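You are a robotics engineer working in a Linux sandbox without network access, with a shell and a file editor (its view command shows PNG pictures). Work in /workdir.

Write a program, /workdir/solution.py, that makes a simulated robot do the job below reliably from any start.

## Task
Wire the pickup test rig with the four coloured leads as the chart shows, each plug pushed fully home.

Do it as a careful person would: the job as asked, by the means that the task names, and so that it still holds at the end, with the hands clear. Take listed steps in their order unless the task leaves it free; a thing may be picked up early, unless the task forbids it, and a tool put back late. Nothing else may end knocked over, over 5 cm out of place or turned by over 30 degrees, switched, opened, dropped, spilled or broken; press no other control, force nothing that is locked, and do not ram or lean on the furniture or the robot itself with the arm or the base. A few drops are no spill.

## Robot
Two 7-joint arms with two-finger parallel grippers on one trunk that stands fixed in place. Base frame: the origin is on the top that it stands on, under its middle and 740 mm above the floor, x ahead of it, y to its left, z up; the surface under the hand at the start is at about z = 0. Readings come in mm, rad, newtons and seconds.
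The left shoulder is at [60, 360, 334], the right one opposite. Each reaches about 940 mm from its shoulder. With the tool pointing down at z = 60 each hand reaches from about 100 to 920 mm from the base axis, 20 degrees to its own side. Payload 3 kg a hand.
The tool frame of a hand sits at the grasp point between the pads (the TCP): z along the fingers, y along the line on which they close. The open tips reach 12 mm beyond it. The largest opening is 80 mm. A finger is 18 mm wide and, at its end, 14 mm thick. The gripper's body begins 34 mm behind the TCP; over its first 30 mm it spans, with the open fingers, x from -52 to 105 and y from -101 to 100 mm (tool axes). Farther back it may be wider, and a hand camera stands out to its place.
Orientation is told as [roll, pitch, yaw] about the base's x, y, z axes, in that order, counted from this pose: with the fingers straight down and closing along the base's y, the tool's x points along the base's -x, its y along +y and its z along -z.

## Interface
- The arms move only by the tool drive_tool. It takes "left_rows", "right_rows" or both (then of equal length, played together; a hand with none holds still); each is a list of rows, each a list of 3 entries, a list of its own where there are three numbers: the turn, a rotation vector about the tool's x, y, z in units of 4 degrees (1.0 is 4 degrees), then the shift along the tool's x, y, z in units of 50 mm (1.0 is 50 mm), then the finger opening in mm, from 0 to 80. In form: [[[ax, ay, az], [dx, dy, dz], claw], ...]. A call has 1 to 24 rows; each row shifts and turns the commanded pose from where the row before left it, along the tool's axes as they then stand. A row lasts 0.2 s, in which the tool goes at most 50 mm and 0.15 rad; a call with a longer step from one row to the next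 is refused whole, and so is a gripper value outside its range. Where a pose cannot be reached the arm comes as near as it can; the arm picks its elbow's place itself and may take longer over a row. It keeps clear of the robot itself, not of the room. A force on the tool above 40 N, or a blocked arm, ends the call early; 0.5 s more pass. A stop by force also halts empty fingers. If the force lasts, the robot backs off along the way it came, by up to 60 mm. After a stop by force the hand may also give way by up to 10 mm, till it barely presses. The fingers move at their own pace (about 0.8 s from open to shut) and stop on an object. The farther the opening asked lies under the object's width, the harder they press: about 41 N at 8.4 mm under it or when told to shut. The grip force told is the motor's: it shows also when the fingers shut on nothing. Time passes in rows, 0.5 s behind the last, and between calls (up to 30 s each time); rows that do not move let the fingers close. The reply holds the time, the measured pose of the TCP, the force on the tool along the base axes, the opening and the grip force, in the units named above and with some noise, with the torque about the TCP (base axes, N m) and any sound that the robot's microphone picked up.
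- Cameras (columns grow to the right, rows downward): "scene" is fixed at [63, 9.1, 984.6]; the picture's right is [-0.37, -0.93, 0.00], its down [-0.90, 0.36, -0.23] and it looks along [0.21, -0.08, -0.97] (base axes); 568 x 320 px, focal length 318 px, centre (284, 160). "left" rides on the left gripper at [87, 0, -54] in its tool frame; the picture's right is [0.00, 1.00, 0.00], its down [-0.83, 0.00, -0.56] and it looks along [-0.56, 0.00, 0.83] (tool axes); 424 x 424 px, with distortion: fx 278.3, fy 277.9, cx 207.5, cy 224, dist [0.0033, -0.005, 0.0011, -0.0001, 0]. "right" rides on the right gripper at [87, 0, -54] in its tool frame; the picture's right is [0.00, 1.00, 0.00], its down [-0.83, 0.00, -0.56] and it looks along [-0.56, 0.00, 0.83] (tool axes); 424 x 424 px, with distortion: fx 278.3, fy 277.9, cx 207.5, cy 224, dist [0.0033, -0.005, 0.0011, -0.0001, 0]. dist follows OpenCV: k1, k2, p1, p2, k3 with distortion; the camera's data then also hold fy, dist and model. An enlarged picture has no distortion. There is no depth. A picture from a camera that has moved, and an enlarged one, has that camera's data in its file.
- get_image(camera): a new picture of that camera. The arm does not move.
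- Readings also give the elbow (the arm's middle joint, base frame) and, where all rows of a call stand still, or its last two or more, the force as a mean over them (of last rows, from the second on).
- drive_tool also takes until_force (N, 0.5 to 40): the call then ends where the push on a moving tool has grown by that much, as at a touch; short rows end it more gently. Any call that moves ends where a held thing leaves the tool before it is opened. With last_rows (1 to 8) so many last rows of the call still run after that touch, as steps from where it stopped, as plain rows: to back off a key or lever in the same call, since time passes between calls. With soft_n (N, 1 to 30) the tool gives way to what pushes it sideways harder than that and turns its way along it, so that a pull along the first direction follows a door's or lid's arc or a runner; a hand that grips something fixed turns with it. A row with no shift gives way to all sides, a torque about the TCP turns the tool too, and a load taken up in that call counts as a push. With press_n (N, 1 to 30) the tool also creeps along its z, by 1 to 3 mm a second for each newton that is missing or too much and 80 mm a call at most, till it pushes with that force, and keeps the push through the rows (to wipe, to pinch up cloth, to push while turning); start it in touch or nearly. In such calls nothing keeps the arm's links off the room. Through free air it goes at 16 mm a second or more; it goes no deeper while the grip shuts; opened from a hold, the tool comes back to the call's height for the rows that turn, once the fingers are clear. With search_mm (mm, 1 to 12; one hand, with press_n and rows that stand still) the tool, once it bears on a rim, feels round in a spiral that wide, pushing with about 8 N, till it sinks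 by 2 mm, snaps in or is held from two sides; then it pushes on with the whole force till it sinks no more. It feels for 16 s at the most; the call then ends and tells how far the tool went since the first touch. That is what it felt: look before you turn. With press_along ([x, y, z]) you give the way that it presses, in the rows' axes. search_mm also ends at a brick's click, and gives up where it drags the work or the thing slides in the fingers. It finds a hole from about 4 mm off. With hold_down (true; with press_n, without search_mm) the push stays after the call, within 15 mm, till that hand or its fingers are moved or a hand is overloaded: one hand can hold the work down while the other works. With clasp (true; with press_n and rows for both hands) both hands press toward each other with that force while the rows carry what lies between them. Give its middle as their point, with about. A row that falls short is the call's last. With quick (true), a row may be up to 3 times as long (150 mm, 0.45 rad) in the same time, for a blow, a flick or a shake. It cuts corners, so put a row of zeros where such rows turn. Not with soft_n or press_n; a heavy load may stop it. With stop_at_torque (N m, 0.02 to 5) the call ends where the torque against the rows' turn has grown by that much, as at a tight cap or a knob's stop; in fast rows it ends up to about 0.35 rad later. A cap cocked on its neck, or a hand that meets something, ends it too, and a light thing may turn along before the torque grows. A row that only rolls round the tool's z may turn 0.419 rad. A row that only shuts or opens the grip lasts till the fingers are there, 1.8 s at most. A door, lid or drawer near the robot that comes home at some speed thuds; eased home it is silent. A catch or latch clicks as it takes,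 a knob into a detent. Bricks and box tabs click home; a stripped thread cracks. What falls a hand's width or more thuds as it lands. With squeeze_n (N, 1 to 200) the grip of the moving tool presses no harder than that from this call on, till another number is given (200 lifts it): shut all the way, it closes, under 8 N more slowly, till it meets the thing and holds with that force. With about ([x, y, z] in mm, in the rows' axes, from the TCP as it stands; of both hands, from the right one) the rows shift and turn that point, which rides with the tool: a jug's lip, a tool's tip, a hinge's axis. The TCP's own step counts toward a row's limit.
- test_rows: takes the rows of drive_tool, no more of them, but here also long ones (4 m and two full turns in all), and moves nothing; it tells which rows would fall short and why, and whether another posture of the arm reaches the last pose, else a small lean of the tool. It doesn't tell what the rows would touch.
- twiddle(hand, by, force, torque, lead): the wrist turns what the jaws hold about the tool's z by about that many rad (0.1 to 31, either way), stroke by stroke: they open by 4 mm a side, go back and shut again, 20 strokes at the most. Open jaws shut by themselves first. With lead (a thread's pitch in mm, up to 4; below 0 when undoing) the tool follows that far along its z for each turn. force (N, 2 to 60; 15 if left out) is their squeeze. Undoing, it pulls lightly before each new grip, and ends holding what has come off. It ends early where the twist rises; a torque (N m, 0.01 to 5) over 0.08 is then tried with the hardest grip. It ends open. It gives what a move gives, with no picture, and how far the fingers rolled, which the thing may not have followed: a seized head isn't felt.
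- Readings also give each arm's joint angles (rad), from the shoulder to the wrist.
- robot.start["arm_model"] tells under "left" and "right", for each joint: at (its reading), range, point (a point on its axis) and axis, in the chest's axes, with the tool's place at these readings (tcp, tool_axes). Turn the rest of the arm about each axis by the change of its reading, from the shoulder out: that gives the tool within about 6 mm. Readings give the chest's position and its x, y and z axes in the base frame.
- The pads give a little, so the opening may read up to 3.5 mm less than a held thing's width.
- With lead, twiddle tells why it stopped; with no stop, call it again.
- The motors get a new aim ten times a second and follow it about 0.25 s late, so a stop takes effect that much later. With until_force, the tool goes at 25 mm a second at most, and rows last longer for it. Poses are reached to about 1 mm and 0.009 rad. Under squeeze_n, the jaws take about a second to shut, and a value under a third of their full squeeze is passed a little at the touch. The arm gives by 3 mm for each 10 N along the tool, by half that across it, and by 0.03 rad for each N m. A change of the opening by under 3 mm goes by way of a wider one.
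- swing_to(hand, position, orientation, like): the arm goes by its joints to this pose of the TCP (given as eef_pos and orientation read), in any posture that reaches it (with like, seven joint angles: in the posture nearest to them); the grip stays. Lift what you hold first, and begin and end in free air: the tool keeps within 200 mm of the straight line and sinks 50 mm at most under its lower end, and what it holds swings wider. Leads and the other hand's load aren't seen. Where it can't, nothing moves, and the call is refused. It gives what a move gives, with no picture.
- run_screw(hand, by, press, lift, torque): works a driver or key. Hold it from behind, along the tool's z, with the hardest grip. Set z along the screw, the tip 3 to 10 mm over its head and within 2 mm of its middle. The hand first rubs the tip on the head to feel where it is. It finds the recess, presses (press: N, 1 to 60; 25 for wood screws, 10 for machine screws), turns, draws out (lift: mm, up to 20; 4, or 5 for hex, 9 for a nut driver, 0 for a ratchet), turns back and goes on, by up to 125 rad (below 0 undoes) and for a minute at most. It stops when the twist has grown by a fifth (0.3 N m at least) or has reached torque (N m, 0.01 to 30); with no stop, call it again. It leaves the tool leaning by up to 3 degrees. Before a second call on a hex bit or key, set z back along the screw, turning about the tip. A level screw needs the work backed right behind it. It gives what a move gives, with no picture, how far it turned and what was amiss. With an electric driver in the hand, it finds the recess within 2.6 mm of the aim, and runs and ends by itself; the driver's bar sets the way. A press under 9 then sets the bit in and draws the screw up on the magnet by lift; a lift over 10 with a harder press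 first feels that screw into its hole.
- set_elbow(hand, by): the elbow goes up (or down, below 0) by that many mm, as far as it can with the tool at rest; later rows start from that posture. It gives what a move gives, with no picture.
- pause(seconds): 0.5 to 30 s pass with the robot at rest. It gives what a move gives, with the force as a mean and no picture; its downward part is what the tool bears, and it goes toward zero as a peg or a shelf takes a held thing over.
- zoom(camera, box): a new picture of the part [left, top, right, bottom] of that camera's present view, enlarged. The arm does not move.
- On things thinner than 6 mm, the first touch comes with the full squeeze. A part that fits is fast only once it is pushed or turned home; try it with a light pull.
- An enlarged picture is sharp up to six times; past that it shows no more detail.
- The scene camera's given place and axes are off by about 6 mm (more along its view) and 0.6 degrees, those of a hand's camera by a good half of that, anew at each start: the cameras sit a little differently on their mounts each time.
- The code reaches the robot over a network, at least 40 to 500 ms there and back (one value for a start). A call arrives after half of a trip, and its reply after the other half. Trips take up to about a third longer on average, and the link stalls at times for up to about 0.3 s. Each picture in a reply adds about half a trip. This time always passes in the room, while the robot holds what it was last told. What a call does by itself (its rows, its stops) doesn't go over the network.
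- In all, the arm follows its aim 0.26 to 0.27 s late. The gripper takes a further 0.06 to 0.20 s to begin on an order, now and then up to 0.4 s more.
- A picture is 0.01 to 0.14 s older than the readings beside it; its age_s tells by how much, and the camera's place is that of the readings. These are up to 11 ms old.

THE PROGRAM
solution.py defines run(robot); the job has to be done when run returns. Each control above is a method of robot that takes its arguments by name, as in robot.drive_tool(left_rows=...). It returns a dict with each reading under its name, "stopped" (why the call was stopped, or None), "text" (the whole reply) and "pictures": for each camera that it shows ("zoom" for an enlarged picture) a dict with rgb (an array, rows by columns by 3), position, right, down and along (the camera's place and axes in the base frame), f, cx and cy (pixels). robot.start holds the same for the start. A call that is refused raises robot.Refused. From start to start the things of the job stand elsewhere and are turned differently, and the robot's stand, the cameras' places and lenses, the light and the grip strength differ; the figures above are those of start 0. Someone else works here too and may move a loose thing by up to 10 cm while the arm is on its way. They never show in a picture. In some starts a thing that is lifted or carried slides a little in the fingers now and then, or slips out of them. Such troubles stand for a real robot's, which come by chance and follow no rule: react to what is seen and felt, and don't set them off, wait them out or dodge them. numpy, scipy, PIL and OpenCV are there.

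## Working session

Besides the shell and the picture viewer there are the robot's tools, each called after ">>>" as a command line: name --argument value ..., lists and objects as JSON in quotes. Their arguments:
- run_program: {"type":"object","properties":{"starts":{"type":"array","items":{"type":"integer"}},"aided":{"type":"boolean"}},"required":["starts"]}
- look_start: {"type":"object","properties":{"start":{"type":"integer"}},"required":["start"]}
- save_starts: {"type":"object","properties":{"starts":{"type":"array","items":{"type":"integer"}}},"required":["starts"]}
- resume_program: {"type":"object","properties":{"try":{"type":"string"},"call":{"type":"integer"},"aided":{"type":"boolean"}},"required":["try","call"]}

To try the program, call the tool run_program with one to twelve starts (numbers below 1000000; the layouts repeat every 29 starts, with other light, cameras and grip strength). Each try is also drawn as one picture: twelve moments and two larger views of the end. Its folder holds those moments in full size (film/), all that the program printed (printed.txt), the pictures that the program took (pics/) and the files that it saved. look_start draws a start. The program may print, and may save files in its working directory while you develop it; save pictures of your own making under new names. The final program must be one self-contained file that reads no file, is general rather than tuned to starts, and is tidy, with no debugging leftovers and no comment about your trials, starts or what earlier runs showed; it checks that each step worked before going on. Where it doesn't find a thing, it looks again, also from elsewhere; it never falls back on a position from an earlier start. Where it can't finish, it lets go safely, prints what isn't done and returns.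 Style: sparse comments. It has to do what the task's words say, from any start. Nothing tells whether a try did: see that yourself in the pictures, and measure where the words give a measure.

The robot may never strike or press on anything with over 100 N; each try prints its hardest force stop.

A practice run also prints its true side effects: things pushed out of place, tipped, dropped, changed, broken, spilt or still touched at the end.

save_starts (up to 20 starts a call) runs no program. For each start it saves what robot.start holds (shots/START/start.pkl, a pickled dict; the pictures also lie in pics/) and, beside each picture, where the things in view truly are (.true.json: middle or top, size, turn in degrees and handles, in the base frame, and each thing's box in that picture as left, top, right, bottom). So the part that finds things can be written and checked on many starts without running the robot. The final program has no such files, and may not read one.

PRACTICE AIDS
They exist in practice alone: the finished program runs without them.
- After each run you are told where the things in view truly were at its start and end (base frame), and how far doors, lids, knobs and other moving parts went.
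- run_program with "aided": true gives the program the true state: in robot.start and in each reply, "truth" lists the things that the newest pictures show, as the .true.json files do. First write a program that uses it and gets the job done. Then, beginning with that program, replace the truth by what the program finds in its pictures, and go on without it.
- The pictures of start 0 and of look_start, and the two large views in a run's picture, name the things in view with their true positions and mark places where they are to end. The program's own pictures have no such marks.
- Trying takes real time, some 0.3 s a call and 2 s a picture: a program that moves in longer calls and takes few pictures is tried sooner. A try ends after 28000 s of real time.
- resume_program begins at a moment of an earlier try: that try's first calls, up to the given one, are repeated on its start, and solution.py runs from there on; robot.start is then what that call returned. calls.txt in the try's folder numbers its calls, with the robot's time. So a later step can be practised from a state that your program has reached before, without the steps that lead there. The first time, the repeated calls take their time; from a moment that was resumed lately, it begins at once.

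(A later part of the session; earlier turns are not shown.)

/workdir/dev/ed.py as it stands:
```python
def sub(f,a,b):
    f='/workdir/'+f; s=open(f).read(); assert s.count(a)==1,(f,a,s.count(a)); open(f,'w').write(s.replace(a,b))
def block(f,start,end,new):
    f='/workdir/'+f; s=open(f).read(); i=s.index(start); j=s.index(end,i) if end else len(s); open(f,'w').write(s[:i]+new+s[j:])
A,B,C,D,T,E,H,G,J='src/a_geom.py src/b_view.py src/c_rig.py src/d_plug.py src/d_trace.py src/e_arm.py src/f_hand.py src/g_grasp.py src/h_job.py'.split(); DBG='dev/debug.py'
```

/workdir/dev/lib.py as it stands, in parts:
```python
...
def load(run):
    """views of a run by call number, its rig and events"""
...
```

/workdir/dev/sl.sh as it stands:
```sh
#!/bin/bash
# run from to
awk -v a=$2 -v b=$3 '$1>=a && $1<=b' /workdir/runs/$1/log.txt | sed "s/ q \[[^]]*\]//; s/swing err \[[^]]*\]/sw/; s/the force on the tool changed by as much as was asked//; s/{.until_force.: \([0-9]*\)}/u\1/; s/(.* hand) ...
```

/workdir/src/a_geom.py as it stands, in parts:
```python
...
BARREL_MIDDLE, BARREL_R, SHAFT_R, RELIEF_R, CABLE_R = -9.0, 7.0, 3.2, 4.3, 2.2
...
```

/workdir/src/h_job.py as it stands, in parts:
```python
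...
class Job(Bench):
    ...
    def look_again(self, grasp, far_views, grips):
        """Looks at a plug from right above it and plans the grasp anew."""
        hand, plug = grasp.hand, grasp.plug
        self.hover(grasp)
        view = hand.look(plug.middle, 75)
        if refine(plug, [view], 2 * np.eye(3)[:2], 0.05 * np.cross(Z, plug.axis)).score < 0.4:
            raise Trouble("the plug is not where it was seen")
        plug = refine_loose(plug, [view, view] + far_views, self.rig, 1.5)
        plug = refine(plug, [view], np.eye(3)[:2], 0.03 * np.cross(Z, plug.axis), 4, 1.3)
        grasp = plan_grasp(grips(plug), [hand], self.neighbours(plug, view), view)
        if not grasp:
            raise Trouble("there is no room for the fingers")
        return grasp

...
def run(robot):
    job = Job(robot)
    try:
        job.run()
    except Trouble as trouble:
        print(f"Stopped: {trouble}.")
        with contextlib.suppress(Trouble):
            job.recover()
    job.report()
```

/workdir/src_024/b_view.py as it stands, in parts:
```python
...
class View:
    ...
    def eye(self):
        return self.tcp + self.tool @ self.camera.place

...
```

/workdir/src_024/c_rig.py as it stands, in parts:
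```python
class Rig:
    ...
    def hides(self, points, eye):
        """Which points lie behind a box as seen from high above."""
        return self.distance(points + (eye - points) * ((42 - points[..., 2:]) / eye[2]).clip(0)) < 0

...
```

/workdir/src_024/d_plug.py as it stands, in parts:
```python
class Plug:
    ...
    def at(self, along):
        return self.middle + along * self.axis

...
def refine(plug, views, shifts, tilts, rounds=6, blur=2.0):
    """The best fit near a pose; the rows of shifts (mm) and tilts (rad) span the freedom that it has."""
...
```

```bash
cd /workdir && python3 dev/t18.py 029 50:469 50:501 50:460 50:451; cat dev/t18.py; dev/sl.sh 029_start50 545 700 | grep -v height | cut -c1-190 | head -90
```

```text
exec(open('/workdir/dev/lib.py').read())
ims=[]
for a in sys.argv[2:]:
    run,n=a.split(':'); V,rig,E=load(f'{sys.argv[1]}_start{run}'); n=int(n)
    k=max(k for k in V if k<=n); im=V[k].rgb[...,::-1].copy(); cv2.putText(im,f'{run}:{k} {V[k].meta["tag"]}',(5,20),0,0.7,(0,255,0),2); ims.append(im)
cv2.imwrite('v/t.png',grid(ims,4,330))
547 827.7 seated [0, 1, 2, 3, 4, 6, 7] {}
549 827.7 > find [yellow]
553 827.7 < find [[<yellow [365.7 -4. 7. ] [-0.104 -0.995 0. ] 0.72> [v550 v551]]]
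553 827.7 truth [([410.0, 90.0, 51.0], 0), ([366.0, -5.0, 7.0], 90)]
553 827.7 plan <yellow [365.7 -4. 7. ] [-0.104 -0.995 0. ] 0.72> <G right [361.9 -27.7 16.6] (6.4, 0, 20.0, ([-8., 0., 84.]), 9.5)> 0.3s
553 827.7 > wire [<G right [361.9 -27.7 16.6] (6.4, 0, 20.0, ([-8., 0., 84.]), 9.5)>]
553 827.7 > look_again [<G right [361.9 -27.7 16.6] (6.4, 0, 20.0, ([-8., 0., 84.]), 9.5)> <function shaft_grips at 0x7fd3bcd171a0>]
554 834.1 . r 0 sw [361.8 -27.7 204.5] F [-0.5 -0.8 -0.2] g 79.9
555 835.5 . r 1 [361.8 -27.7 205.2] F [-0.1 -0.4 -0.2] g 20.3
556 836.8 . r 0 sw [361.7 -28.1 121.6] F [-0.5 0.1 -0.4] g 20.3
557 836.8 plan <yellow [366.4 -3. 7. ] [-0.089 -0.996 0. ] 0.72> None 0.3s
557 836.8 !! look_again there is no room for the fingers
559 836.8 !! wire there is no room for the fingers
560 842.4 . r 7 u5 [362.2 -27.5 205. ] F [-0.8 -0.2 0.5] g 20.3
561 845.1 . r 0 sw [ 419.7 -330.1 499.9] F [ 0. -0.1 0.3] g 20.3
562 846.5 . r 1 [ 419.6 -330.3 500.3] F [-0.3 -0.6 -0.2] g 79.9
568 846.5 seated [0, 1, 2, 3, 4, 6, 7] {}
570 846.5 > find [yellow]
576 846.5 < find [[<yellow [365.6 -4.9 7. ] [-0.115 -0.993 0. ] 0.70> [v571 v572]]]
576 846.5 truth [([410.0, 90.0, 51.0], 0), ([366.0, -5.0, 7.0], 90)]
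576 846.5 plan <yellow [365.6 -4.9 7. ] [-0.115 -0.993 0. ] 0.70> None 0.0s
576 846.5 plan <yellow [365.6 -4.9 7. ] [-0.115 -0.993 0. ] 0.70> None 0.0s
576 846.5 > fetch [yellow]
577 854.9 . l 0 sw [329.6 -4.8 329.9] F [-0.5 0.4 -0.1] g 79.7
579 854.9 > find [yellow]
581 854.9 < find [[<yellow [365.3 -4.6 7. ] [-0.118 -0.993 0. ] 0.64> [v580 v581]]]
581 854.9 truth [([410.0, 90.0, 51.0], 0), ([366.0, -5.0, 7.0], 90)]
584 861.0 . l 0 sw [420. 330.2 500.6] F [ 1.1 0.3 -0.2] g 79.7
584 861.0 plan <yellow [365.3 -4.6 7. ] [-0.118 -0.993 0. ] 0.64> None 0.0s
585 861.0 > relocate [<yellow [365.3 -4.6 7. ] [-0.118 -0.993 0. ] 0.64>]
585 861.0 plan <yellow [365.3 -4.6 7. ] [-0.118 -0.993 0. ] 0.64> <G left [363.4 4.7 23.1] (34.0, 0, 44.0, ([0. , 0. , 0.3]), 10.6)> 0.1s
585 861.0 > open_spot [<yellow [365.3 -4.6 7. ] [-0.118 -0.993 0. ] 0.64> <G left [363.4 4.7 23.1] (34.0, 0, 44.0, ([0. , 0. , 0.3]), 10.6)> v582]
585 861.0 plan <yellow [249.8 25. 7. ] [-0.118 -0.993 0. ] 0.00> <G right [247. 1.2 13.4] (6.4, 0, 20.0, ([ 0. , 0. , 83.3]), 1.0)> 0.1s
585 861.0 < open_spot [-115.6 29.6 0. ]
585 861.0 > look_again [<G left [363.4 4.7 23.1] (34.0, 0, 44.0, ([0. , 0. , 0.3]), 10.6)> <function barrel_grips at 0x7fd3bcd17420>]
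586 866.6 . l 0 sw [363.4 5. 205.1] F [ 0.8 -0.3 0.7] g 79.7
587 867.8 . l 1 [363.4 5. 205.1] F [ 0.4 0.4 -0.7] g 43.7
588 868.9 . l 0 sw [363.8 4.6 128.4] F [-0.2 0.5 -0.9] g 43.7
589 868.9 plan <yellow [365.7 -3.9 7. ] [-0.127 -0.992 0. ] 0.83> <G left [360. 6. 23.1] (34.0, 0, 44.0, ([ 0. , 0. , -7.3]), 10.3)> 0.2s
589 868.9 < look_again <G left [360. 6. 23.1] (34.0, 0, 44.0, ([ 0. , 0. , -7.3]), 10.3)>
589 868.9 > carry [<G left [360. 6. 23.1] (34.0, 0, 44.0, ([ 0. , 0. , -7.3]), 10.3)> <yellow [365.3 -4.6 7. ] [-0.118 -0.993 0. ] 0.64> [-115.6 29.6 0. ]]
589 868.9 > take [<G left [360. 6. 23.1] (34.0, 0, 44.0, ([ 0. , 0. , -7.3]), 10.3)>]
590 871.4 . l 0 sw [360.1 5.5 60.2] F [ 0.2 -0.3 0. ] g 43.7
591 874.0 . l 10 u4 [360.5 6. 24.2] F [1.1 0.5 2.4] g 43.6
592 875.2 . l 1 [360.5 6. 23.7] F [0. 0.1 2. ] g 31.3
593 876.7 . l 2 u5 [360.7 5.5 42.7] F [-0.9 -0.1 -0.8] g 31.3
594 880.3 . l 12 u5 [298.5 20.6 44.3] F [ 4. -1. 0.2] g 31.3 stopped in row 8 
595 882.4 . l 6 u4 [299.9 20. 27.8] F [ 3.8 -2.2 2.4] g 31.3 stopped in row 6 
596 883.2 . l 1 u4 [299.9 20.6 24. ] F [ 4.8 -2.9 4.4] g 31.3
597 885.0 . l 1 [301. 18.6 26.9] F [ 3.5 -3.2 2.6] g 43.2
598 892.2 . l 16 u5 [300.1 22.7 175.9] F [ 3.5 0.8 -1.9] g 44.1 stopped in row 15 
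599 893.5 . l 3 u5 [300.7 21.8 182.9] F [ 3.9 1. -3.6] g 44.2 stopped in row 2 
600 895.3 . l 3 u5 [298.2 20.9 152.7] F [ 0.5 -1. 0.4] g 43.4
601 896.3 . l 1 [298.1 20.8 152.6] F [-0.5 0.3 -1.3] g 50.4
602 899.7 . l 7 u5 [366.7 38.3 153.5] F [-0.6 -0.1 -0.7] g 50.4
603 902.5 . l 5 u5 [367.7 37.9 204.7] F [ 0.3 0.2 -0.5] g 50.4
604 906.7 . l 0 sw [419.9 330. 499.7] F [-0.2 -0.5 0.4] g 50.4
605 907.9 . l 1 [420. 330. 499.6] F [-0.6 1.1 0.8] g 80.1
611 907.9 seated [0, 1, 2, 3, 4, 6, 7] {}
613 907.9 > find [yellow]
617 907.9 < find [[<yellow [309.5 8.3 7. ] [-0.395 -0.919 0. ] 0.69> [v614 v615]]]
617 907.9 truth [([410.0, 90.0, 51.0], 0), ([308.0, 8.0, 7.0], 90)]
617 907.9 plan <yellow [309.5 8.3 7. ] [-0.395 -0.919 0. ] 0.69> <G right [300. -13.7 13.4] (6.4, 0, 20.0, ([ 0. , 0. , 66.7]), 1.2)> 0.1s
617 907.9 > wire [<G right [300. -13.7 13.4] (6.4, 0, 20.0, ([ 0. , 0. , 66.7]), 1.2)>]
617 907.9 > look_again [<G right [300. -13.7 13.4] (6.4, 0, 20.0, ([ 0. , 0. , 66.7]), 1.2)> <function shaft_grips at 0x7fd3bcd171a0>]
618 914.6 . r 0 sw [299.3 -13.5 204.7] F [ 0. -0.5 0.6] g 79.9
619 916.0 . r 1 [299.4 -13.6 204.8] F [0.5 0.2 0.3] g 19.9
620 917.2 . r 0 sw [299.7 -13.7 118.5] F [ 0.1 -0.4 0.1] g 19.9
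621 917.2 plan <yellow [309.3 10. 7. ] [-0.425 -0.905 0. ] 0.87> <G right [299.1 -11.7 13.4] (6.4, 0, 20.0, ([ 0. , 0. , 64.8]), 1.3)> 0.1s
621 917.2 < look_again <G right [299.1 -11.7 13.4] (6.4, 0, 20.0, ([ 0. , 0. , 64.8]), 1.3)>
621 917.2 > take [<G right [299.1 -11.7 13.4] (6.4, 0, 20.0, ([ 0. , 0. , 64.8]), 1.3)>]
622 919.6 . r 0 sw [298.8 -11.9 59.9] F [-0.7 0.1 -0.2] g 19.9
623 922.6 . r 12 u4 [299.2 -11.5 14. ] F [ 0.1 -0.2 0.3] g 19.9
624 923.6 . r 1 [299.5 -11.6 13.2] F [ 1. -0.2 2.1] g 5.4
624 923.6 > lift [right yellow]
625 928.9 . r 10 u11 [299.1 -10.4 130.2] F [ 0.4 1.1 -1.7] g 5.3
626 932.5 . r 7 u11 [299. -12.7 205.8] F [-0.4 0.2 -0.4] g 5.3
626 932.5 > hand_over [right <yellow [-23.7 0. 6.2] [ 1. 0. -0.] 0.87> -81.3]
627 935.2 . r 0 sw [239.8 -50.2 235. ] F [-0.6 -0.5 0.2] g 5.3
628 937.6 . l 0 sw [335.8 -8.9 266.5] F [ 0. 0.2 -1.3] g 80.1
629 939.4 . l 1 [336. -8.7 266.5] F [ 0.1 0. -0.3] g 37.8
630 940.3 . l 0 sw [310.1 -16.2 254.5] F [0.2 0.5 0.1] g 37.8
631 942.5 . l 8 u8 [275.2 -27.3 239.2] F [-0.6 0.7 0.6] g 37.8
632 943.7 . l 1 [275.1 -27.1 238.6] F [0.4 0.6 0.3] g 13.0
633 944.7 . r 1 [239.7 -50.2 235. ] F [-0.4 -0.2 0.1] g 36.0
634 946.1 . l 4 [344.4 -5.9 269.1] F [ 0.5 -0.2 -0.7] g 12.9
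635 948.9 . r 0 sw [ 302. -412.6 329.7] F [-0.1 -0.2 0.9] g 36.0
636 952.4 . r 0 sw [ 419.6 -329.6 500.1] F [-0.1 -0.4 -1. ] g 36.0
637 953.6 . r 1 [ 419.6 -329.6 499.9] F [0.2 0.3 0.3] g 80.1
637 953.6 < hand_over <yellow [-7.1 -0. 16.7] [-0.394 -0. 0.919] 0.87>
```

View /workdir/v/t.png

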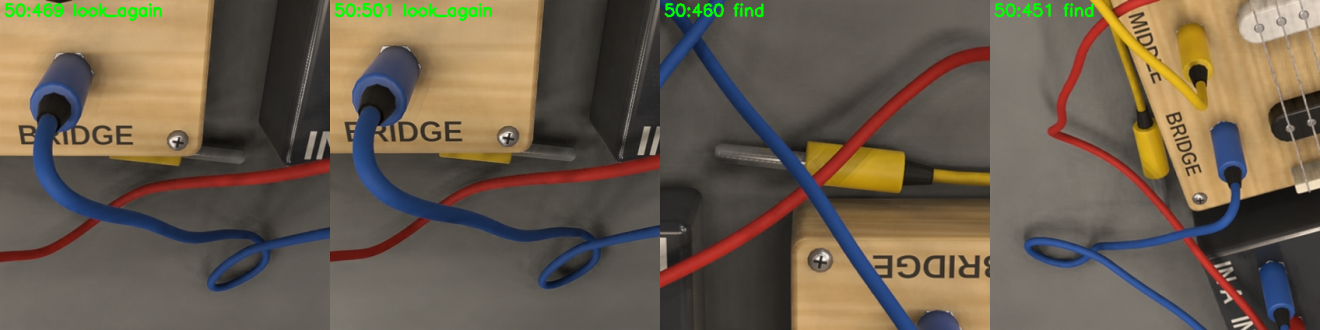

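```bash
cd /workdir && cp -r src src_029 && python3 - <<'EOF'
exec(open('dev/ed.py').read())
sub(J, '''        if refine(plug, [view], 2 * np.eye(3)[:2], 0.05 * np.cross(Z, plug.axis)).score < 0.4:
            raise Trouble''', '''        if refine(plug, [view], 2 * np.eye(3)[:2], 0.05 * np.cross(Z, plug.axis)).score < 0.4:
            if self.rig.hides(plug.at(BARREL_MIDDLE), view.eye):
                return grasp
            raise Trouble''')
sub(J, '''"""Looks at a plug from right above it and plans the grasp anew."""''', '''"""Looks at a plug from right above it and plans the grasp anew, unless a box is in the line of sight."""''')
sub(J, '''    except Trouble as trouble:
        print(f"Stopped: {trouble}.")''', '''    except Exception as trouble:
        print(f"Stopped: {trouble}.")''')
s=open('src/c_rig.py').read().rstrip('\n')+'\n'; open('src/c_rig.py','w').write(s)
EOF
cat src/*.py > /tmp/final.py
python3 - <<'EOF'
import ast,re,collections
s=open('/tmp/final.py').read(); t=ast.parse(s)
print('long',[i+1 for i,l in enumerate(s.split('\n')) if len(l)>120], 'blank3', len(re.findall(r'\n{4,}',s)))
words=collections.Counter(re.findall(r'[A-Za-z_]\w*',s))
names=set()
for n in ast.walk(t):
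    if isinstance(n,(ast.FunctionDef,ast.ClassDef)): names.add(n.name)
    if isinstance(n,ast.Name) and isinstance(n.ctx,ast.Store): names.add(n.id)
    if isinstance(n,ast.Attribute) and isinstance(n.ctx,ast.Store): names.add(n.attr)
    if isinstance(n,ast.alias): names.add(n.asname or n.name)
print('once',[n for n in names if words[n]<2])
for f in ast.walk(t):
    if isinstance(f,ast.FunctionDef):
        st={n.id for n in ast.walk(f) if isinstance(n,ast.Name) and isinstance(n.ctx,ast.Store)}|{a.arg for a in f.args.args}
        ld={n.id for n in ast.walk(f) if isinstance(n,ast.Name) and isinstance(n.ctx,ast.Load)}
        u=st-ld-{'_','self'}
        if u: print(f.name,u)
EOF
python3 - <<'EOF'
import sys
exec(open('/workdir/dev/lib.py').read())
V,rig,E=load('029_start50')
p=Plug('yellow',np.array([365.1,-4.7,7.]),[-0.125,-0.992,0])
for n in (469,501,557,589): print(n, rig.hides(p.at(BARREL_MIDDLE),V[n].eye))
EOF
```

```text
long [] blank3 0
once []
469 True
501 True
557 False
589 False
```

```bash
cd /workdir && cat src/*.py > solution.py && python3 -m py_compile solution.py && grep -n "open(\|pickle\|truth" solution.py
```

```text
(no output)
```

>>> run_program --starts '[1000,1001,1002,1003,1004,1005,1006,1007,1008,1009,1010,1011]'

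```text
start 1000: the program ran to its end; ended at 655 s after 386 calls; force stops 0; side effects: none; picture: runs/030_start1000/film.png
truly, at the start (base frame, mm): red patch lead middle [302.0, 77.0, 8.0]; red jack plug middle [208.0, -21.0, 7.0], turned 147.0 degrees; red jack plug middle [241.0, -43.0, 7.0], turned 155.0 degrees; yellow patch lead middle [264.0, 147.0, 3.0]; yellow jack plug middle [304.0, 16.0, 7.0], turned -150.0 degrees; yellow jack plug middle [340.0, 33.0, 7.0], turned -139.0 degrees; blue patch lead middle [227.0, -350.0, 3.0]; blue jack plug middle [194.0, -217.0, 7.0], turned -3.0 degrees; blue jack plug middle [234.0, -213.0, 7.0], turned -9.0 degrees; white patch lead middle [353.0, -304.0, 3.0]; white jack plug middle [313.0, -179.0, 7.0], turned 17.0 degrees; white jack plug middle [351.0, -165.0, 7.0], turned 14.0 degrees; wiring chart middle [618.0, -74.0, 133.0], turned -91.0 degrees
truly, at the end (base frame, mm): red patch lead middle [382.0, 22.0, 98.0]; red jack plug middle [410.0, -109.0, 51.0], turned -33.0 degrees; red jack plug middle [410.0, 150.0, 51.0], turned -89.0 degrees; yellow patch lead middle [370.0, -28.0, 89.0]; yellow jack plug middle [410.0, 90.0, 51.0], turned 90.0 degrees; yellow jack plug middle [410.0, -151.0, 51.0], turned 139.0 degrees; blue patch lead middle [347.0, -53.0, 128.0]; blue jack plug middle [410.0, 30.0, 51.0], turned 116.0 degrees; blue jack plug middle [410.0, -67.0, 51.0], turned 94.0 degrees; white patch lead middle [342.0, -263.0, 102.0]; white jack plug middle [410.0, -290.0, 51.0], turned 79.0 degrees; white jack plug middle [410.0, -193.0, 51.0], turned 71.0 degrees
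All plugs are home.

start 1001: the program ran to its end; ended at 1090 s after 577 calls; force stops 0; side effects: none; picture: runs/030_start1001/film.png
truly, at the start (base frame, mm): red patch lead middle [208.0, 114.0, 3.0]; red jack plug middle [175.0, -18.0, 7.0], turned -179.0 degrees; red jack plug middle [215.0, -22.0, 7.0], turned -29.0 degrees; yellow patch lead middle [363.0, 186.0, 3.0]; yellow jack plug middle [322.0, 63.0, 7.0], turned 161.0 degrees; yellow jack plug middle [359.0, 47.0, 7.0], turned -49.0 degrees; blue patch lead middle [210.0, -279.0, 3.0]; blue jack plug middle [176.0, -148.0, 7.0], turned -5.0 degrees; blue jack plug middle [211.0, -141.0, 7.0], turned -105.0 degrees; white patch lead middle [292.0, -315.0, 6.0]; white jack plug middle [328.0, -182.0, 7.0], turned -12.0 degrees; white jack plug middle [358.0, -202.0, 8.0], turned -18.0 degrees; wiring chart middle [602.0, -122.0, 133.0], turned -92.0 degrees; pickup cover middle [385.0, 355.0, 17.0], turned -90.0 degrees
truly, at the end (base frame, mm): red patch lead middle [367.0, 30.0, 72.0]; red jack plug middle [410.0, -109.0, 51.0], turned -5.0 degrees; yellow patch lead middle [320.0, 1.0, 44.0]; yellow jack plug middle [253.0, -155.0, 7.0], turned -148.0 degrees; blue patch lead middle [341.0, -44.0, 128.0]; blue jack plug middle [410.0, 30.0, 51.0], turned 98.0 degrees; blue jack plug middle [410.0, -67.0, 51.0], turned 88.0 degrees; white patch lead middle [341.0, -257.0, 101.0]; white jack plug middle [410.0, -290.0, 51.0], turned -87.0 degrees; white jack plug middle [410.0, -193.0, 51.0], turned -28.0 degrees
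Stopped: the arms could not get clear.
Not done: the yellow plug in selector IN C.

start 1002: the program ran to its end; ended at 254 s after 139 calls; force stops 0; side effects: none; picture: runs/030_start1002/film.png
truly, at the start (base frame, mm): red patch lead middle [264.0, 74.0, 5.0]; red jack plug middle [176.0, -34.0, 7.0], turned -27.0 degrees; red jack plug middle [214.0, -50.0, 7.0], turned -34.0 degrees; yellow patch lead middle [301.0, 125.0, 4.0]; yellow jack plug middle [319.0, -11.0, 7.0], turned -170.0 degrees; yellow jack plug middle [358.0, 1.0, 7.0], turned -162.0 degrees; blue patch lead middle [217.0, -427.0, 3.0]; blue jack plug middle [213.0, -290.0, 7.0], turned -16.0 degrees; blue jack plug middle [253.0, -294.0, 7.0], turned -28.0 degrees; white patch lead middle [288.0, -323.0, 3.0]; white jack plug middle [321.0, -189.0, 7.0], turned -35.0 degrees; white jack plug middle [355.0, -210.0, 7.0], turned 153.0 degrees; wiring chart middle [626.0, -144.0, 133.0], turned -89.0 degrees
truly, at the end (base frame, mm): red patch lead middle [264.0, 74.0, 5.0]; red jack plug middle [176.0, -34.0, 7.0], turned -27.0 degrees; red jack plug middle [214.0, -50.0, 7.0], turned -34.0 degrees; yellow patch lead middle [301.0, 125.0, 4.0]; yellow jack plug middle [319.0, -11.0, 7.0], turned -170.0 degrees; yellow jack plug middle [358.0, 1.0, 7.0], turned -162.0 degrees; blue patch lead middle [217.0, -427.0, 3.0]; blue jack plug middle [213.0, -290.0, 7.0], turned -16.0 degrees; blue jack plug middle [253.0, -294.0, 7.0], turned -28.0 degrees; white patch lead middle [353.0, -287.0, 38.0]; white jack plug middle [410.0, -243.0, 51.0], turned 91.0 degrees; white jack plug middle [282.0, -152.0, 7.0], turned 24.0 degrees
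Stopped: the arms could not get clear.
Not done: the white plug in meter IN, the yellow plug in MIDDLE pickup, the yellow plug in selector IN C, the red plug in NECK pickup, the red plug in selector IN B, the blue plug in BRIDGE pickup, the blue plug in selector IN A.

start 1003: the program ran to its end; ended at 1987 s after 974 calls; force stops 0; side effects: none; picture: runs/030_start1003/film.png
truly, at the start (base frame, mm): red patch lead middle [190.0, 58.0, 5.0]; red jack plug middle [154.0, -71.0, 8.0], turned 10.0 degrees; red jack plug middle [207.0, -74.0, 7.0], turned -174.0 degrees; yellow patch lead middle [302.0, 127.0, 3.0]; yellow jack plug middle [317.0, -7.0, 7.0], turned -111.0 degrees; yellow jack plug middle [354.0, 0.0, 7.0], turned -126.0 degrees; blue patch lead middle [276.0, -334.0, 3.0]; blue jack plug middle [210.0, -214.0, 7.0], turned 11.0 degrees; blue jack plug middle [248.0, -200.0, 7.0], turned 5.0 degrees; white patch lead middle [358.0, -304.0, 24.0]; white jack plug middle [305.0, -186.0, 7.0], turned -158.0 degrees; white jack plug middle [343.0, -171.0, 7.0], turned -157.0 degrees; wiring chart middle [617.0, -187.0, 133.0], turned -93.0 degrees; pickup cover middle [385.0, 305.0, 17.0], turned -90.0 degrees
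truly, at the end (base frame, mm): red patch lead middle [428.0, -40.0, 97.0]; red jack plug middle [410.0, 100.0, 51.0], turned 83.0 degrees; red jack plug middle [410.0, -159.0, 51.0], turned 63.0 degrees; yellow patch lead middle [376.0, -78.0, 76.0]; yellow jack plug middle [410.0, 40.0, 51.0], turned 88.0 degrees; yellow jack plug middle [410.0, -201.0, 51.0], turned 134.0 degrees; blue patch lead middle [334.0, -88.0, 74.0]; blue jack plug middle [410.0, -20.0, 51.0], turned 99.0 degrees; blue jack plug middle [410.0, -117.0, 51.0], turned 91.0 degrees; white patch lead middle [368.0, -321.0, 67.0]; white jack plug middle [410.0, -340.0, 51.0], turned 137.0 degrees; white jack plug middle [410.0, -243.0, 51.0], turned 96.0 degrees
All plugs are home.

start 1004: the program ran to its end; ended at 617 s after 363 calls; force stops 0; side effects: none; picture: runs/030_start1004/film.png
truly, at the start (base frame, mm): red patch lead middle [166.0, 100.0, 3.0]; red jack plug middle [164.0, -37.0, 7.0], turned -166.0 degrees; red jack plug middle [203.0, -32.0, 7.0], turned -16.0 degrees; yellow patch lead middle [348.0, 168.0, 3.0]; yellow jack plug middle [306.0, 37.0, 7.0], turned 177.0 degrees; yellow jack plug middle [346.0, 31.0, 7.0], turned -176.0 degrees; blue patch lead middle [219.0, -284.0, 3.0]; blue jack plug middle [176.0, -154.0, 7.0], turned 1.0 degrees; blue jack plug middle [215.0, -147.0, 7.0], turned -5.0 degrees; white patch lead middle [299.0, -237.0, 3.0]; white jack plug middle [283.0, -101.0, 7.0], turned -10.0 degrees; white jack plug middle [323.0, -102.0, 7.0], turned -9.0 degrees; wiring chart middle [623.0, -69.0, 133.0], turned -92.0 degrees; pickup cover middle [385.0, 355.0, 17.0], turned -90.0 degrees
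truly, at the end (base frame, mm): red patch lead middle [358.0, 30.0, 91.0]; red jack plug middle [410.0, -109.0, 51.0], turned 7.0 degrees; red jack plug middle [410.0, 150.0, 51.0], turned 89.0 degrees; yellow patch lead middle [371.0, -26.0, 83.0]; yellow jack plug middle [410.0, 90.0, 51.0], turned 93.0 degrees; yellow jack plug middle [410.0, -151.0, 51.0], turned 148.0 degrees; blue patch lead middle [345.0, -49.0, 116.0]; blue jack plug middle [410.0, 30.0, 51.0], turned 144.0 degrees; blue jack plug middle [410.0, -67.0, 51.0], turned 92.0 degrees; white patch lead middle [360.0, -269.0, 74.0]; white jack plug middle [410.0, -290.0, 51.0], turned 157.0 degrees; white jack plug middle [410.0, -193.0, 51.0], turned 88.0 degrees
All plugs are home.

start 1005: the program ran to its end; ended at 768 s after 455 calls; force stops 0; side effects: none; picture: runs/030_start1005/film.png
truly, at the start (base frame, mm): red patch lead middle [271.0, 135.0, 4.0]; red jack plug middle [189.0, 22.0, 7.0], turned -33.0 degrees; red jack plug middle [226.0, 9.0, 7.0], turned -28.0 degrees; yellow patch lead middle [334.0, 98.0, 5.0]; yellow jack plug middle [317.0, -37.0, 7.0], turned 0.0 degrees; yellow jack plug middle [358.0, -37.0, 7.0], turned 2.0 degrees; blue patch lead middle [202.0, -270.0, 3.0]; blue jack plug middle [197.0, -133.0, 7.0], turned -15.0 degrees; blue jack plug middle [237.0, -137.0, 7.0], turned -21.0 degrees; white patch lead middle [335.0, -343.0, 3.0]; white jack plug middle [291.0, -213.0, 7.0], turned 3.0 degrees; white jack plug middle [330.0, -206.0, 7.0], turned 3.0 degrees; wiring chart middle [621.0, -123.0, 133.0], turned -88.0 degrees
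truly, at the end (base frame, mm): red patch lead middle [381.0, 3.0, 90.0]; red jack plug middle [410.0, -109.0, 51.0], turned 89.0 degrees; red jack plug middle [410.0, 150.0, 51.0], turned -45.0 degrees; yellow patch lead middle [388.0, -18.0, 76.0]; yellow jack plug middle [410.0, 90.0, 51.0], turned 103.0 degrees; yellow jack plug middle [410.0, -151.0, 51.0], turned 59.0 degrees; blue patch lead middle [345.0, -39.0, 138.0]; blue jack plug middle [410.0, 30.0, 51.0], turned 101.0 degrees; blue jack plug middle [410.0, -67.0, 51.0], turned 95.0 degrees; white patch lead middle [354.0, -253.0, 149.0]; white jack plug middle [410.0, -193.0, 51.0], turned 151.0 degrees; white jack plug middle [410.0, -290.0, 51.0], turned 90.0 degrees
All plugs are home.

start 1006: the program ran to its end; ended at 627 s after 359 calls; force stops 0; side effects: none; picture: runs/030_start1006/film.png
truly, at the start (base frame, mm): red patch lead middle [242.0, 126.0, 3.0]; red jack plug middle [175.0, 8.0, 7.0], turned 166.0 degrees; red jack plug middle [212.0, -7.0, 7.0], turned -44.0 degrees; yellow patch lead middle [337.0, 85.0, 3.0]; yellow jack plug middle [284.0, -40.0, 7.0], turned 168.0 degrees; yellow jack plug middle [322.0, -52.0, 7.0], turned 172.0 degrees; blue patch lead middle [268.0, -351.0, 3.0]; blue jack plug middle [215.0, -224.0, 7.0], turned 5.0 degrees; blue jack plug middle [254.0, -214.0, 7.0], turned -1.0 degrees; white patch lead middle [330.0, -291.0, 3.0]; white jack plug middle [297.0, -158.0, 7.0], turned -3.0 degrees; white jack plug middle [337.0, -154.0, 7.0], turned -2.0 degrees; wiring chart middle [617.0, -116.0, 133.0], turned -92.0 degrees
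truly, at the end (base frame, mm): red patch lead middle [363.0, 30.0, 81.0]; red jack plug middle [410.0, -109.0, 51.0], turned 16.0 degrees; red jack plug middle [410.0, 150.0, 51.0], turned 86.0 degrees; yellow patch lead middle [369.0, -17.0, 67.0]; yellow jack plug middle [410.0, -151.0, 51.0], turned 6.0 degrees; yellow jack plug middle [410.0, 90.0, 51.0], turned 92.0 degrees; blue patch lead middle [418.0, -45.0, 164.0]; blue jack plug middle [410.0, -67.0, 51.0], turned 91.0 degrees; blue jack plug middle [410.0, 30.0, 51.0], turned -66.0 degrees; white patch lead middle [346.0, -271.0, 109.0]; white jack plug middle [410.0, -193.0, 51.0], turned 174.0 degrees; white jack plug middle [410.0, -290.0, 51.0], turned 89.0 degrees
All plugs are home.

start 1007: the program ran to its end; ended at 1286 s after 818 calls; force stops 0; side effects: none; picture: runs/030_start1007/film.png
truly, at the start (base frame, mm): red patch lead middle [209.0, 125.0, 3.0]; red jack plug middle [219.0, -12.0, 7.0], turned -160.0 degrees; red jack plug middle [258.0, -3.0, 7.0], turned -10.0 degrees; yellow patch lead middle [326.0, 117.0, 3.0]; yellow jack plug middle [314.0, -19.0, 7.0], turned -170.0 degrees; yellow jack plug middle [354.0, -17.0, 7.0], turned -164.0 degrees; blue patch lead middle [297.0, -320.0, 3.0]; white patch lead middle [348.0, -267.0, 4.0]; white jack plug middle [312.0, -138.0, 7.0], turned -161.0 degrees; white jack plug middle [357.0, -127.0, 7.0], turned -175.0 degrees; wiring chart middle [604.0, -63.0, 133.0], turned -93.0 degrees
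truly, at the end (base frame, mm): red patch lead middle [358.0, 33.0, 70.0]; red jack plug middle [410.0, -109.0, 51.0], turned -3.0 degrees; red jack plug middle [410.0, 150.0, 51.0], turned 87.0 degrees; yellow patch lead middle [341.0, 137.0, 49.0]; yellow jack plug middle [410.0, 90.0, 51.0], turned 98.0 degrees; yellow jack plug middle [263.0, 3.0, 7.0], turned 149.0 degrees; blue patch lead middle [326.0, -10.0, 63.0]; blue jack plug middle [410.0, 30.0, 51.0], turned 90.0 degrees; blue jack plug middle [410.0, -67.0, 51.0], turned 90.0 degrees; white patch lead middle [446.0, -279.0, 79.0]; white jack plug middle [410.0, -193.0, 51.0], turned 87.0 degrees; white jack plug middle [410.0, -290.0, 51.0], turned 38.0 degrees
Not done: the yellow plug in selector IN C.

start 1008: the program ran to its end; ended at 700 s after 411 calls; force stops 0; side effects: none; picture: runs/030_start1008/film.png
truly, at the start (base frame, mm): red patch lead middle [193.0, 119.0, 3.0]; red jack plug middle [190.0, -18.0, 7.0], turned -166.0 degrees; red jack plug middle [230.0, -13.0, 7.0], turned -15.0 degrees; yellow patch lead middle [282.0, 124.0, 3.0]; yellow jack plug middle [276.0, -13.0, 7.0], turned -168.0 degrees; yellow jack plug middle [315.0, -9.0, 7.0], turned -161.0 degrees; blue patch lead middle [210.0, -286.0, 3.0]; blue jack plug middle [190.0, -149.0, 7.0], turned -9.0 degrees; blue jack plug middle [231.0, -152.0, 7.0], turned 179.0 degrees; white patch lead middle [274.0, -314.0, 4.0]; white jack plug middle [316.0, -186.0, 7.0], turned -27.0 degrees; white jack plug middle [354.0, -199.0, 7.0], turned -26.0 degrees; wiring chart middle [607.0, -138.0, 133.0], turned -91.0 degrees
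truly, at the end (base frame, mm): red patch lead middle [364.0, 31.0, 80.0]; red jack plug middle [410.0, -109.0, 51.0], turned -4.0 degrees; red jack plug middle [410.0, 150.0, 51.0], turned 86.0 degrees; yellow patch lead middle [369.0, -17.0, 65.0]; yellow jack plug middle [410.0, -151.0, 51.0], turned 8.0 degrees; yellow jack plug middle [410.0, 90.0, 51.0], turned 91.0 degrees; blue patch lead middle [344.0, -50.0, 112.0]; blue jack plug middle [410.0, 30.0, 51.0], turned 141.0 degrees; blue jack plug middle [410.0, -67.0, 51.0], turned 94.0 degrees; white patch lead middle [351.0, -257.0, 143.0]; white jack plug middle [410.0, -290.0, 51.0], turned 79.0 degrees; white jack plug middle [410.0, -193.0, 51.0], turned 31.0 degrees
All plugs are home.

start 1009: the program ran to its end; ended at 587 s after 351 calls; force stops 0; side effects: none; picture: runs/030_start1009/film.png
truly, at the start (base frame, mm): red patch lead middle [212.0, 94.0, 3.0]; red jack plug middle [173.0, -37.0, 7.0], turned 179.0 degrees; red jack plug middle [212.0, -43.0, 7.0], turned -31.0 degrees; yellow patch lead middle [329.0, 113.0, 3.0]; yellow jack plug middle [294.0, -16.0, 7.0], turned 170.0 degrees; yellow jack plug middle [333.0, -26.0, 7.0], turned 176.0 degrees; blue patch lead middle [242.0, -318.0, 3.0]; blue jack plug middle [210.0, -184.0, 7.0], turned -4.0 degrees; blue jack plug middle [250.0, -181.0, 7.0], turned -10.0 degrees; white patch lead middle [355.0, -338.0, 3.0]; white jack plug middle [302.0, -216.0, 7.0], turned 19.0 degrees; white jack plug middle [339.0, -201.0, 7.0], turned 18.0 degrees; wiring chart middle [612.0, -17.0, 133.0], turned -88.0 degrees
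truly, at the end (base frame, mm): red patch lead middle [362.0, 30.0, 78.0]; red jack plug middle [410.0, -109.0, 51.0], turned 10.0 degrees; red jack plug middle [410.0, 150.0, 51.0], turned 90.0 degrees; yellow patch lead middle [369.0, -18.0, 65.0]; yellow jack plug middle [410.0, -151.0, 51.0], turned 14.0 degrees; yellow jack plug middle [410.0, 90.0, 51.0], turned 86.0 degrees; blue patch lead middle [344.0, -39.0, 140.0]; blue jack plug middle [410.0, 30.0, 51.0], turned 77.0 degrees; blue jack plug middle [410.0, -67.0, 51.0], turned 89.0 degrees; white patch lead middle [348.0, -249.0, 142.0]; white jack plug middle [410.0, -193.0, 51.0], turned 155.0 degrees; white jack plug middle [410.0, -290.0, 51.0], turned 88.0 degrees
All plugs are home.

start 1010: the program ran to its end; ended at 742 s after 387 calls; force stops 0; side effects: none; picture: runs/030_start1010/film.png
truly, at the start (base frame, mm): red patch lead middle [277.0, 89.0, 3.0]; red jack plug middle [202.0, -26.0, 7.0], turned 164.0 degrees; red jack plug middle [238.0, -42.0, 7.0], turned -53.0 degrees; yellow patch lead middle [342.0, 141.0, 4.0]; yellow jack plug middle [301.0, 14.0, 7.0], turned 169.0 degrees; yellow jack plug middle [340.0, 4.0, 7.0], turned 172.0 degrees; blue patch lead middle [263.0, -298.0, 3.0]; blue jack plug middle [203.0, -175.0, 7.0], turned 9.0 degrees; blue jack plug middle [241.0, -163.0, 7.0], turned 2.0 degrees; white patch lead middle [347.0, -357.0, 3.0]; white jack plug middle [319.0, -231.0, 7.0], turned 12.0 degrees; white jack plug middle [357.0, -220.0, 7.0], turned -22.0 degrees; wiring chart middle [597.0, -121.0, 133.0], turned -96.0 degrees; pickup cover middle [385.0, 355.0, 17.0], turned -90.0 degrees
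truly, at the end (base frame, mm): red patch lead middle [364.0, 30.0, 74.0]; red jack plug middle [410.0, -109.0, 51.0], turned -8.0 degrees; red jack plug middle [410.0, 150.0, 51.0], turned 88.0 degrees; yellow patch lead middle [369.0, -14.0, 66.0]; yellow jack plug middle [410.0, -151.0, 51.0], turned 25.0 degrees; yellow jack plug middle [410.0, 90.0, 51.0], turned 86.0 degrees; blue patch lead middle [342.0, -45.0, 116.0]; blue jack plug middle [410.0, 30.0, 51.0], turned 136.0 degrees; blue jack plug middle [410.0, -67.0, 51.0], turned 90.0 degrees; white patch lead middle [349.0, -270.0, 122.0]; white jack plug middle [410.0, -290.0, 51.0], turned 85.0 degrees; white jack plug middle [410.0, -193.0, 51.0], turned 43.0 degrees
All plugs are home.

start 1011: the program ran to its end; ended at 769 s after 426 calls; force stops 0; side effects: none; picture: runs/030_start1011/film.png
truly, at the start (base frame, mm): red patch lead middle [161.0, 112.0, 3.0]; red jack plug middle [205.0, -17.0, 7.0], turned -146.0 degrees; red jack plug middle [240.0, 1.0, 7.0], turned 4.0 degrees; yellow patch lead middle [265.0, 109.0, 3.0]; yellow jack plug middle [307.0, -22.0, 7.0], turned -147.0 degrees; yellow jack plug middle [343.0, -4.0, 7.0], turned -141.0 degrees; blue patch lead middle [291.0, -286.0, 3.0]; blue jack plug middle [201.0, -183.0, 7.0], turned 22.0 degrees; blue jack plug middle [234.0, -161.0, 7.0], turned 13.0 degrees; white patch lead middle [334.0, -436.0, 3.0]; white jack plug middle [311.0, -301.0, 8.0], turned 113.0 degrees; white jack plug middle [351.0, -300.0, 7.0], turned 97.0 degrees; wiring chart middle [628.0, -55.0, 133.0], turned -93.0 degrees
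truly, at the end (base frame, mm): red patch lead middle [378.0, -29.0, 100.0]; red jack plug middle [410.0, 100.0, 51.0], turned 92.0 degrees; red jack plug middle [410.0, -159.0, 51.0], turned 119.0 degrees; yellow patch lead middle [370.0, -77.0, 90.0]; yellow jack plug middle [410.0, 40.0, 51.0], turned 94.0 degrees; yellow jack plug middle [410.0, -201.0, 51.0], turned 143.0 degrees; blue patch lead middle [352.0, -81.0, 148.0]; blue jack plug middle [410.0, -117.0, 52.0], turned 86.0 degrees; blue jack plug middle [410.0, -20.0, 51.0], turned 24.0 degrees; white patch lead middle [366.0, -305.0, 162.0]; white jack plug middle [410.0, -340.0, 51.0], turned 75.0 degrees; white jack plug middle [410.0, -243.0, 51.0], turned 43.0 degrees
All plugs are home.
```

```bash
cd /workdir; ls runs/030_start1002 runs/030_start1002/pics | head -30; wc -l runs/030_start1002/calls.txt; tail -50 runs/030_start1002/calls.txt | cut -c1-220
```

```text
runs/030_start1002:
calls.txt
film
film.png
pics
printed.txt
solution.py

runs/030_start1002/pics:
000_left.json
000_left.png
000_right.json
000_right.png
000_scene.json
000_scene.png
008_zoom.json
008_zoom.png
010_zoom.json
010_zoom.png
012_zoom.json
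012_zoom.png
015_zoom.json
015_zoom.png
019_zoom.json
019_zoom.png
020_zoom.json
020_zoom.png
023_zoom.json
023_zoom.png
025_zoom.json
139 runs/030_start1002/calls.txt
90 152.4 s drive_tool
91 152.4 s zoom
92 152.5 s zoom
93 152.7 s zoom
94 152.8 s zoom
95 154.2 s zoom
96 154.3 s zoom
97 159.3 s swing_to
98 159.4 s zoom
99 159.5 s zoom
100 161.0 s zoom
101 161.1 s zoom
102 161.6 s zoom
103 161.7 s zoom
104 165.4 s swing_to
105 166.5 s zoom
106 170.1 s swing_to
107 171.3 s drive_tool
108 172.5 s swing_to
109 172.6 s zoom
110 175.6 s swing_to
111 178.2 s drive_tool
112 179.2 s drive_tool
113 180.6 s drive_tool
114 185.4 s drive_tool
115 187.0 s drive_tool
116 188.0 s drive_tool
117 198.2 s drive_tool
118 201.2 s drive_tool
119 203.9 s drive_tool
120 206.7 s drive_tool
121 209.4 s drive_tool
122 212.4 s drive_tool
123 214.9 s drive_tool
124 217.8 s drive_tool
125 220.7 s drive_tool
126 223.6 s drive_tool
127 226.6 s drive_tool
128 229.6 s drive_tool
129 232.1 s drive_tool
130 235.2 s drive_tool
131 236.9 s drive_tool
132 238.1 s drive_tool
133 240.4 s drive_tool
134 242.1 s drive_tool
135 243.1 s drive_tool
136 245.6 s drive_tool
137 250.1 s swing_to
138 252.8 s swing_to
139 254.0 s drive_tool
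```

View /workdir/runs/030_start1002/film.png

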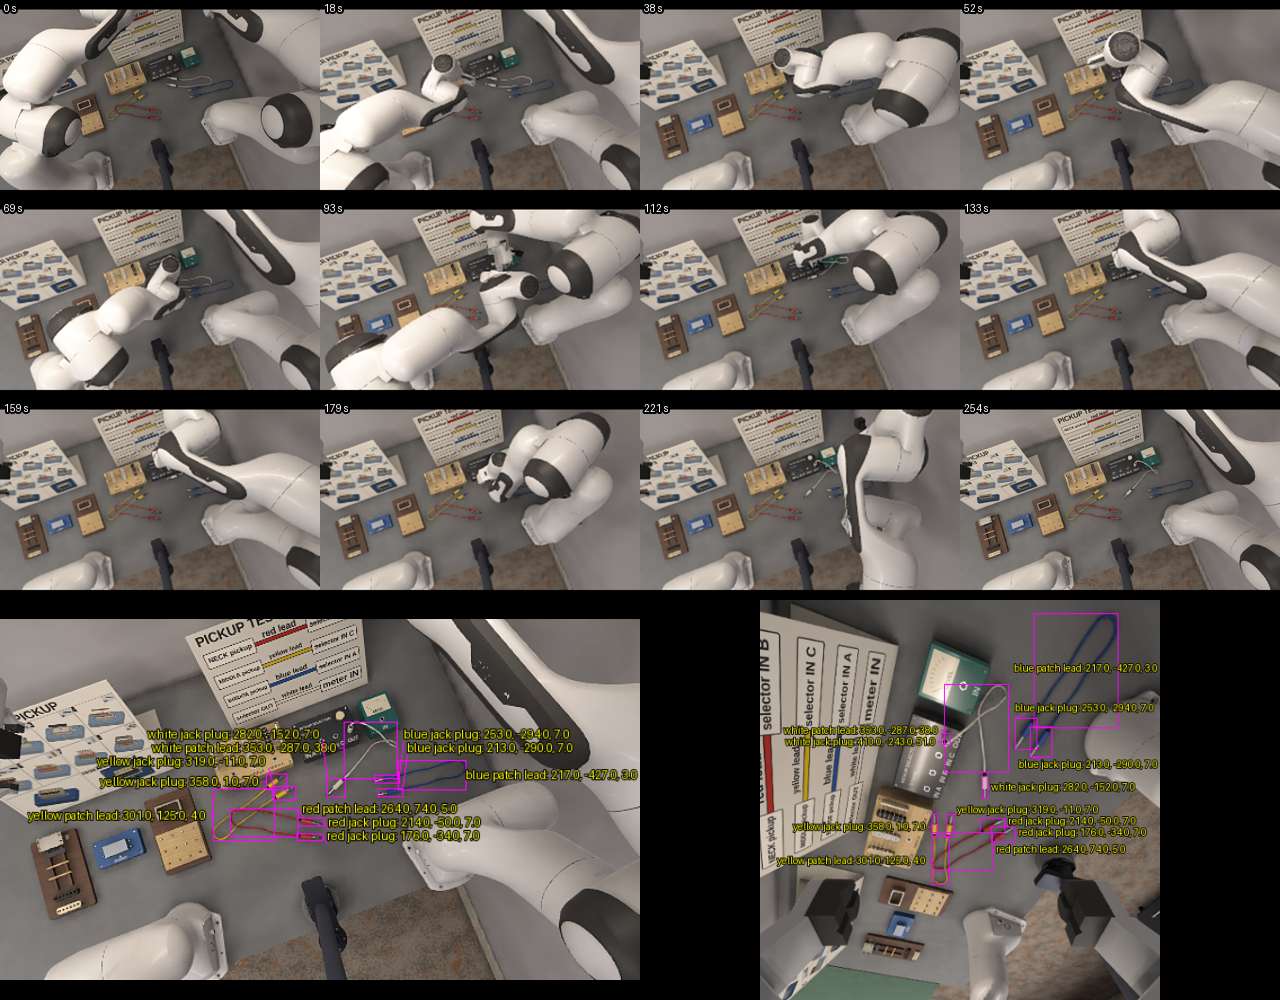

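```bash
cd /workdir && for s in 1001 1007; do echo == $s; python3 - <<EOF
L=[l.split() for l in open('runs/030_start$s/calls.txt')]
s=''
for l in L[-330:]:
    if int(l[0])%20==0: s+=' [%s|%d]'%(l[0],float(l[1]))
    s+={'drive_tool':'d','zoom':'z','swing_to':'S'}.get(l[3],'?')
print(s)
EOF
done; ls runs/030_start1001/film
```

```text
== 1001
zzzzzSzzzzzzz [260|475]zzzzSzzzzzzSzSdSzdSd [280|510]zzzzzzzzzzSzzzzzzSzS [300|536]dSzdSdzzzzzzzzzzSzzz [320|562]zzzSzSdSSdddddddSdzz [340|626]zzzzzzzzzzSSdSzSdddd [360|661]SSdSddddSdSSSdddSdSd [380|706]zzzzzzzzzzSdSzSddddS [400|741]SdSddddSdSSSdddSdSdz [420|785]zzzzzzzzzzzSdSzSdddd [440|818]SSdSddddSdSSSdddSdSd [460|863]zzzzzzzzzzSdSzSddddS [480|898]SdSddddSdSSSddddSdSd [500|946]zzzzzzzzzzzzSdSzdSdz [520|970]zzzzzzzzzzzSzzzzzzSz [540|995]SdSzSddddddddddddddd [560|1040]ddddddddddddddddd
== 1007
dSdzzzzzzzz [500|830]zzzzzzSzzzzzzSzSdSzd [520|855]SdzzzzzzzzzzzzSzzzzz [540|866]zSzSdSzSdddddddddddd [560|916]SdzzzzzzzzzzzzzzSdSz [580|930]SdddSdzzzzzzzzzzzzzz [600|956]SzzzzzzSzSdSzdSdSSdd [620|992]dSdzzzzzzzzzzSzzzzzz [640|1007]zzSzzzzzzzSzSzzzzSdS [660|1042]zSdddddddSddddddSdzz [680|1090]zzzzzzzzzzSdSzSddddS [700|1121]dzzzzzzzzzzSzzzzzzSz [720|1138]SdSzdSdSSdddSdzzzzzz [740|1172]zzzzSzzzzzzSzzzzzzzz [760|1198]zzzSdSzSddddSdzzzzzz [780|1228]zzzzSzzzzzzSzSdSzSdd [800|1254]dddddddddddSdzzzzzz
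00_0s.png
01_42s.png
02_92s.png
03_122s.png
04_177s.png
05_260s.png
06_362s.png
07_505s.png
08_701s.png
09_821s.png
10_966s.png
11_1090s.png
```

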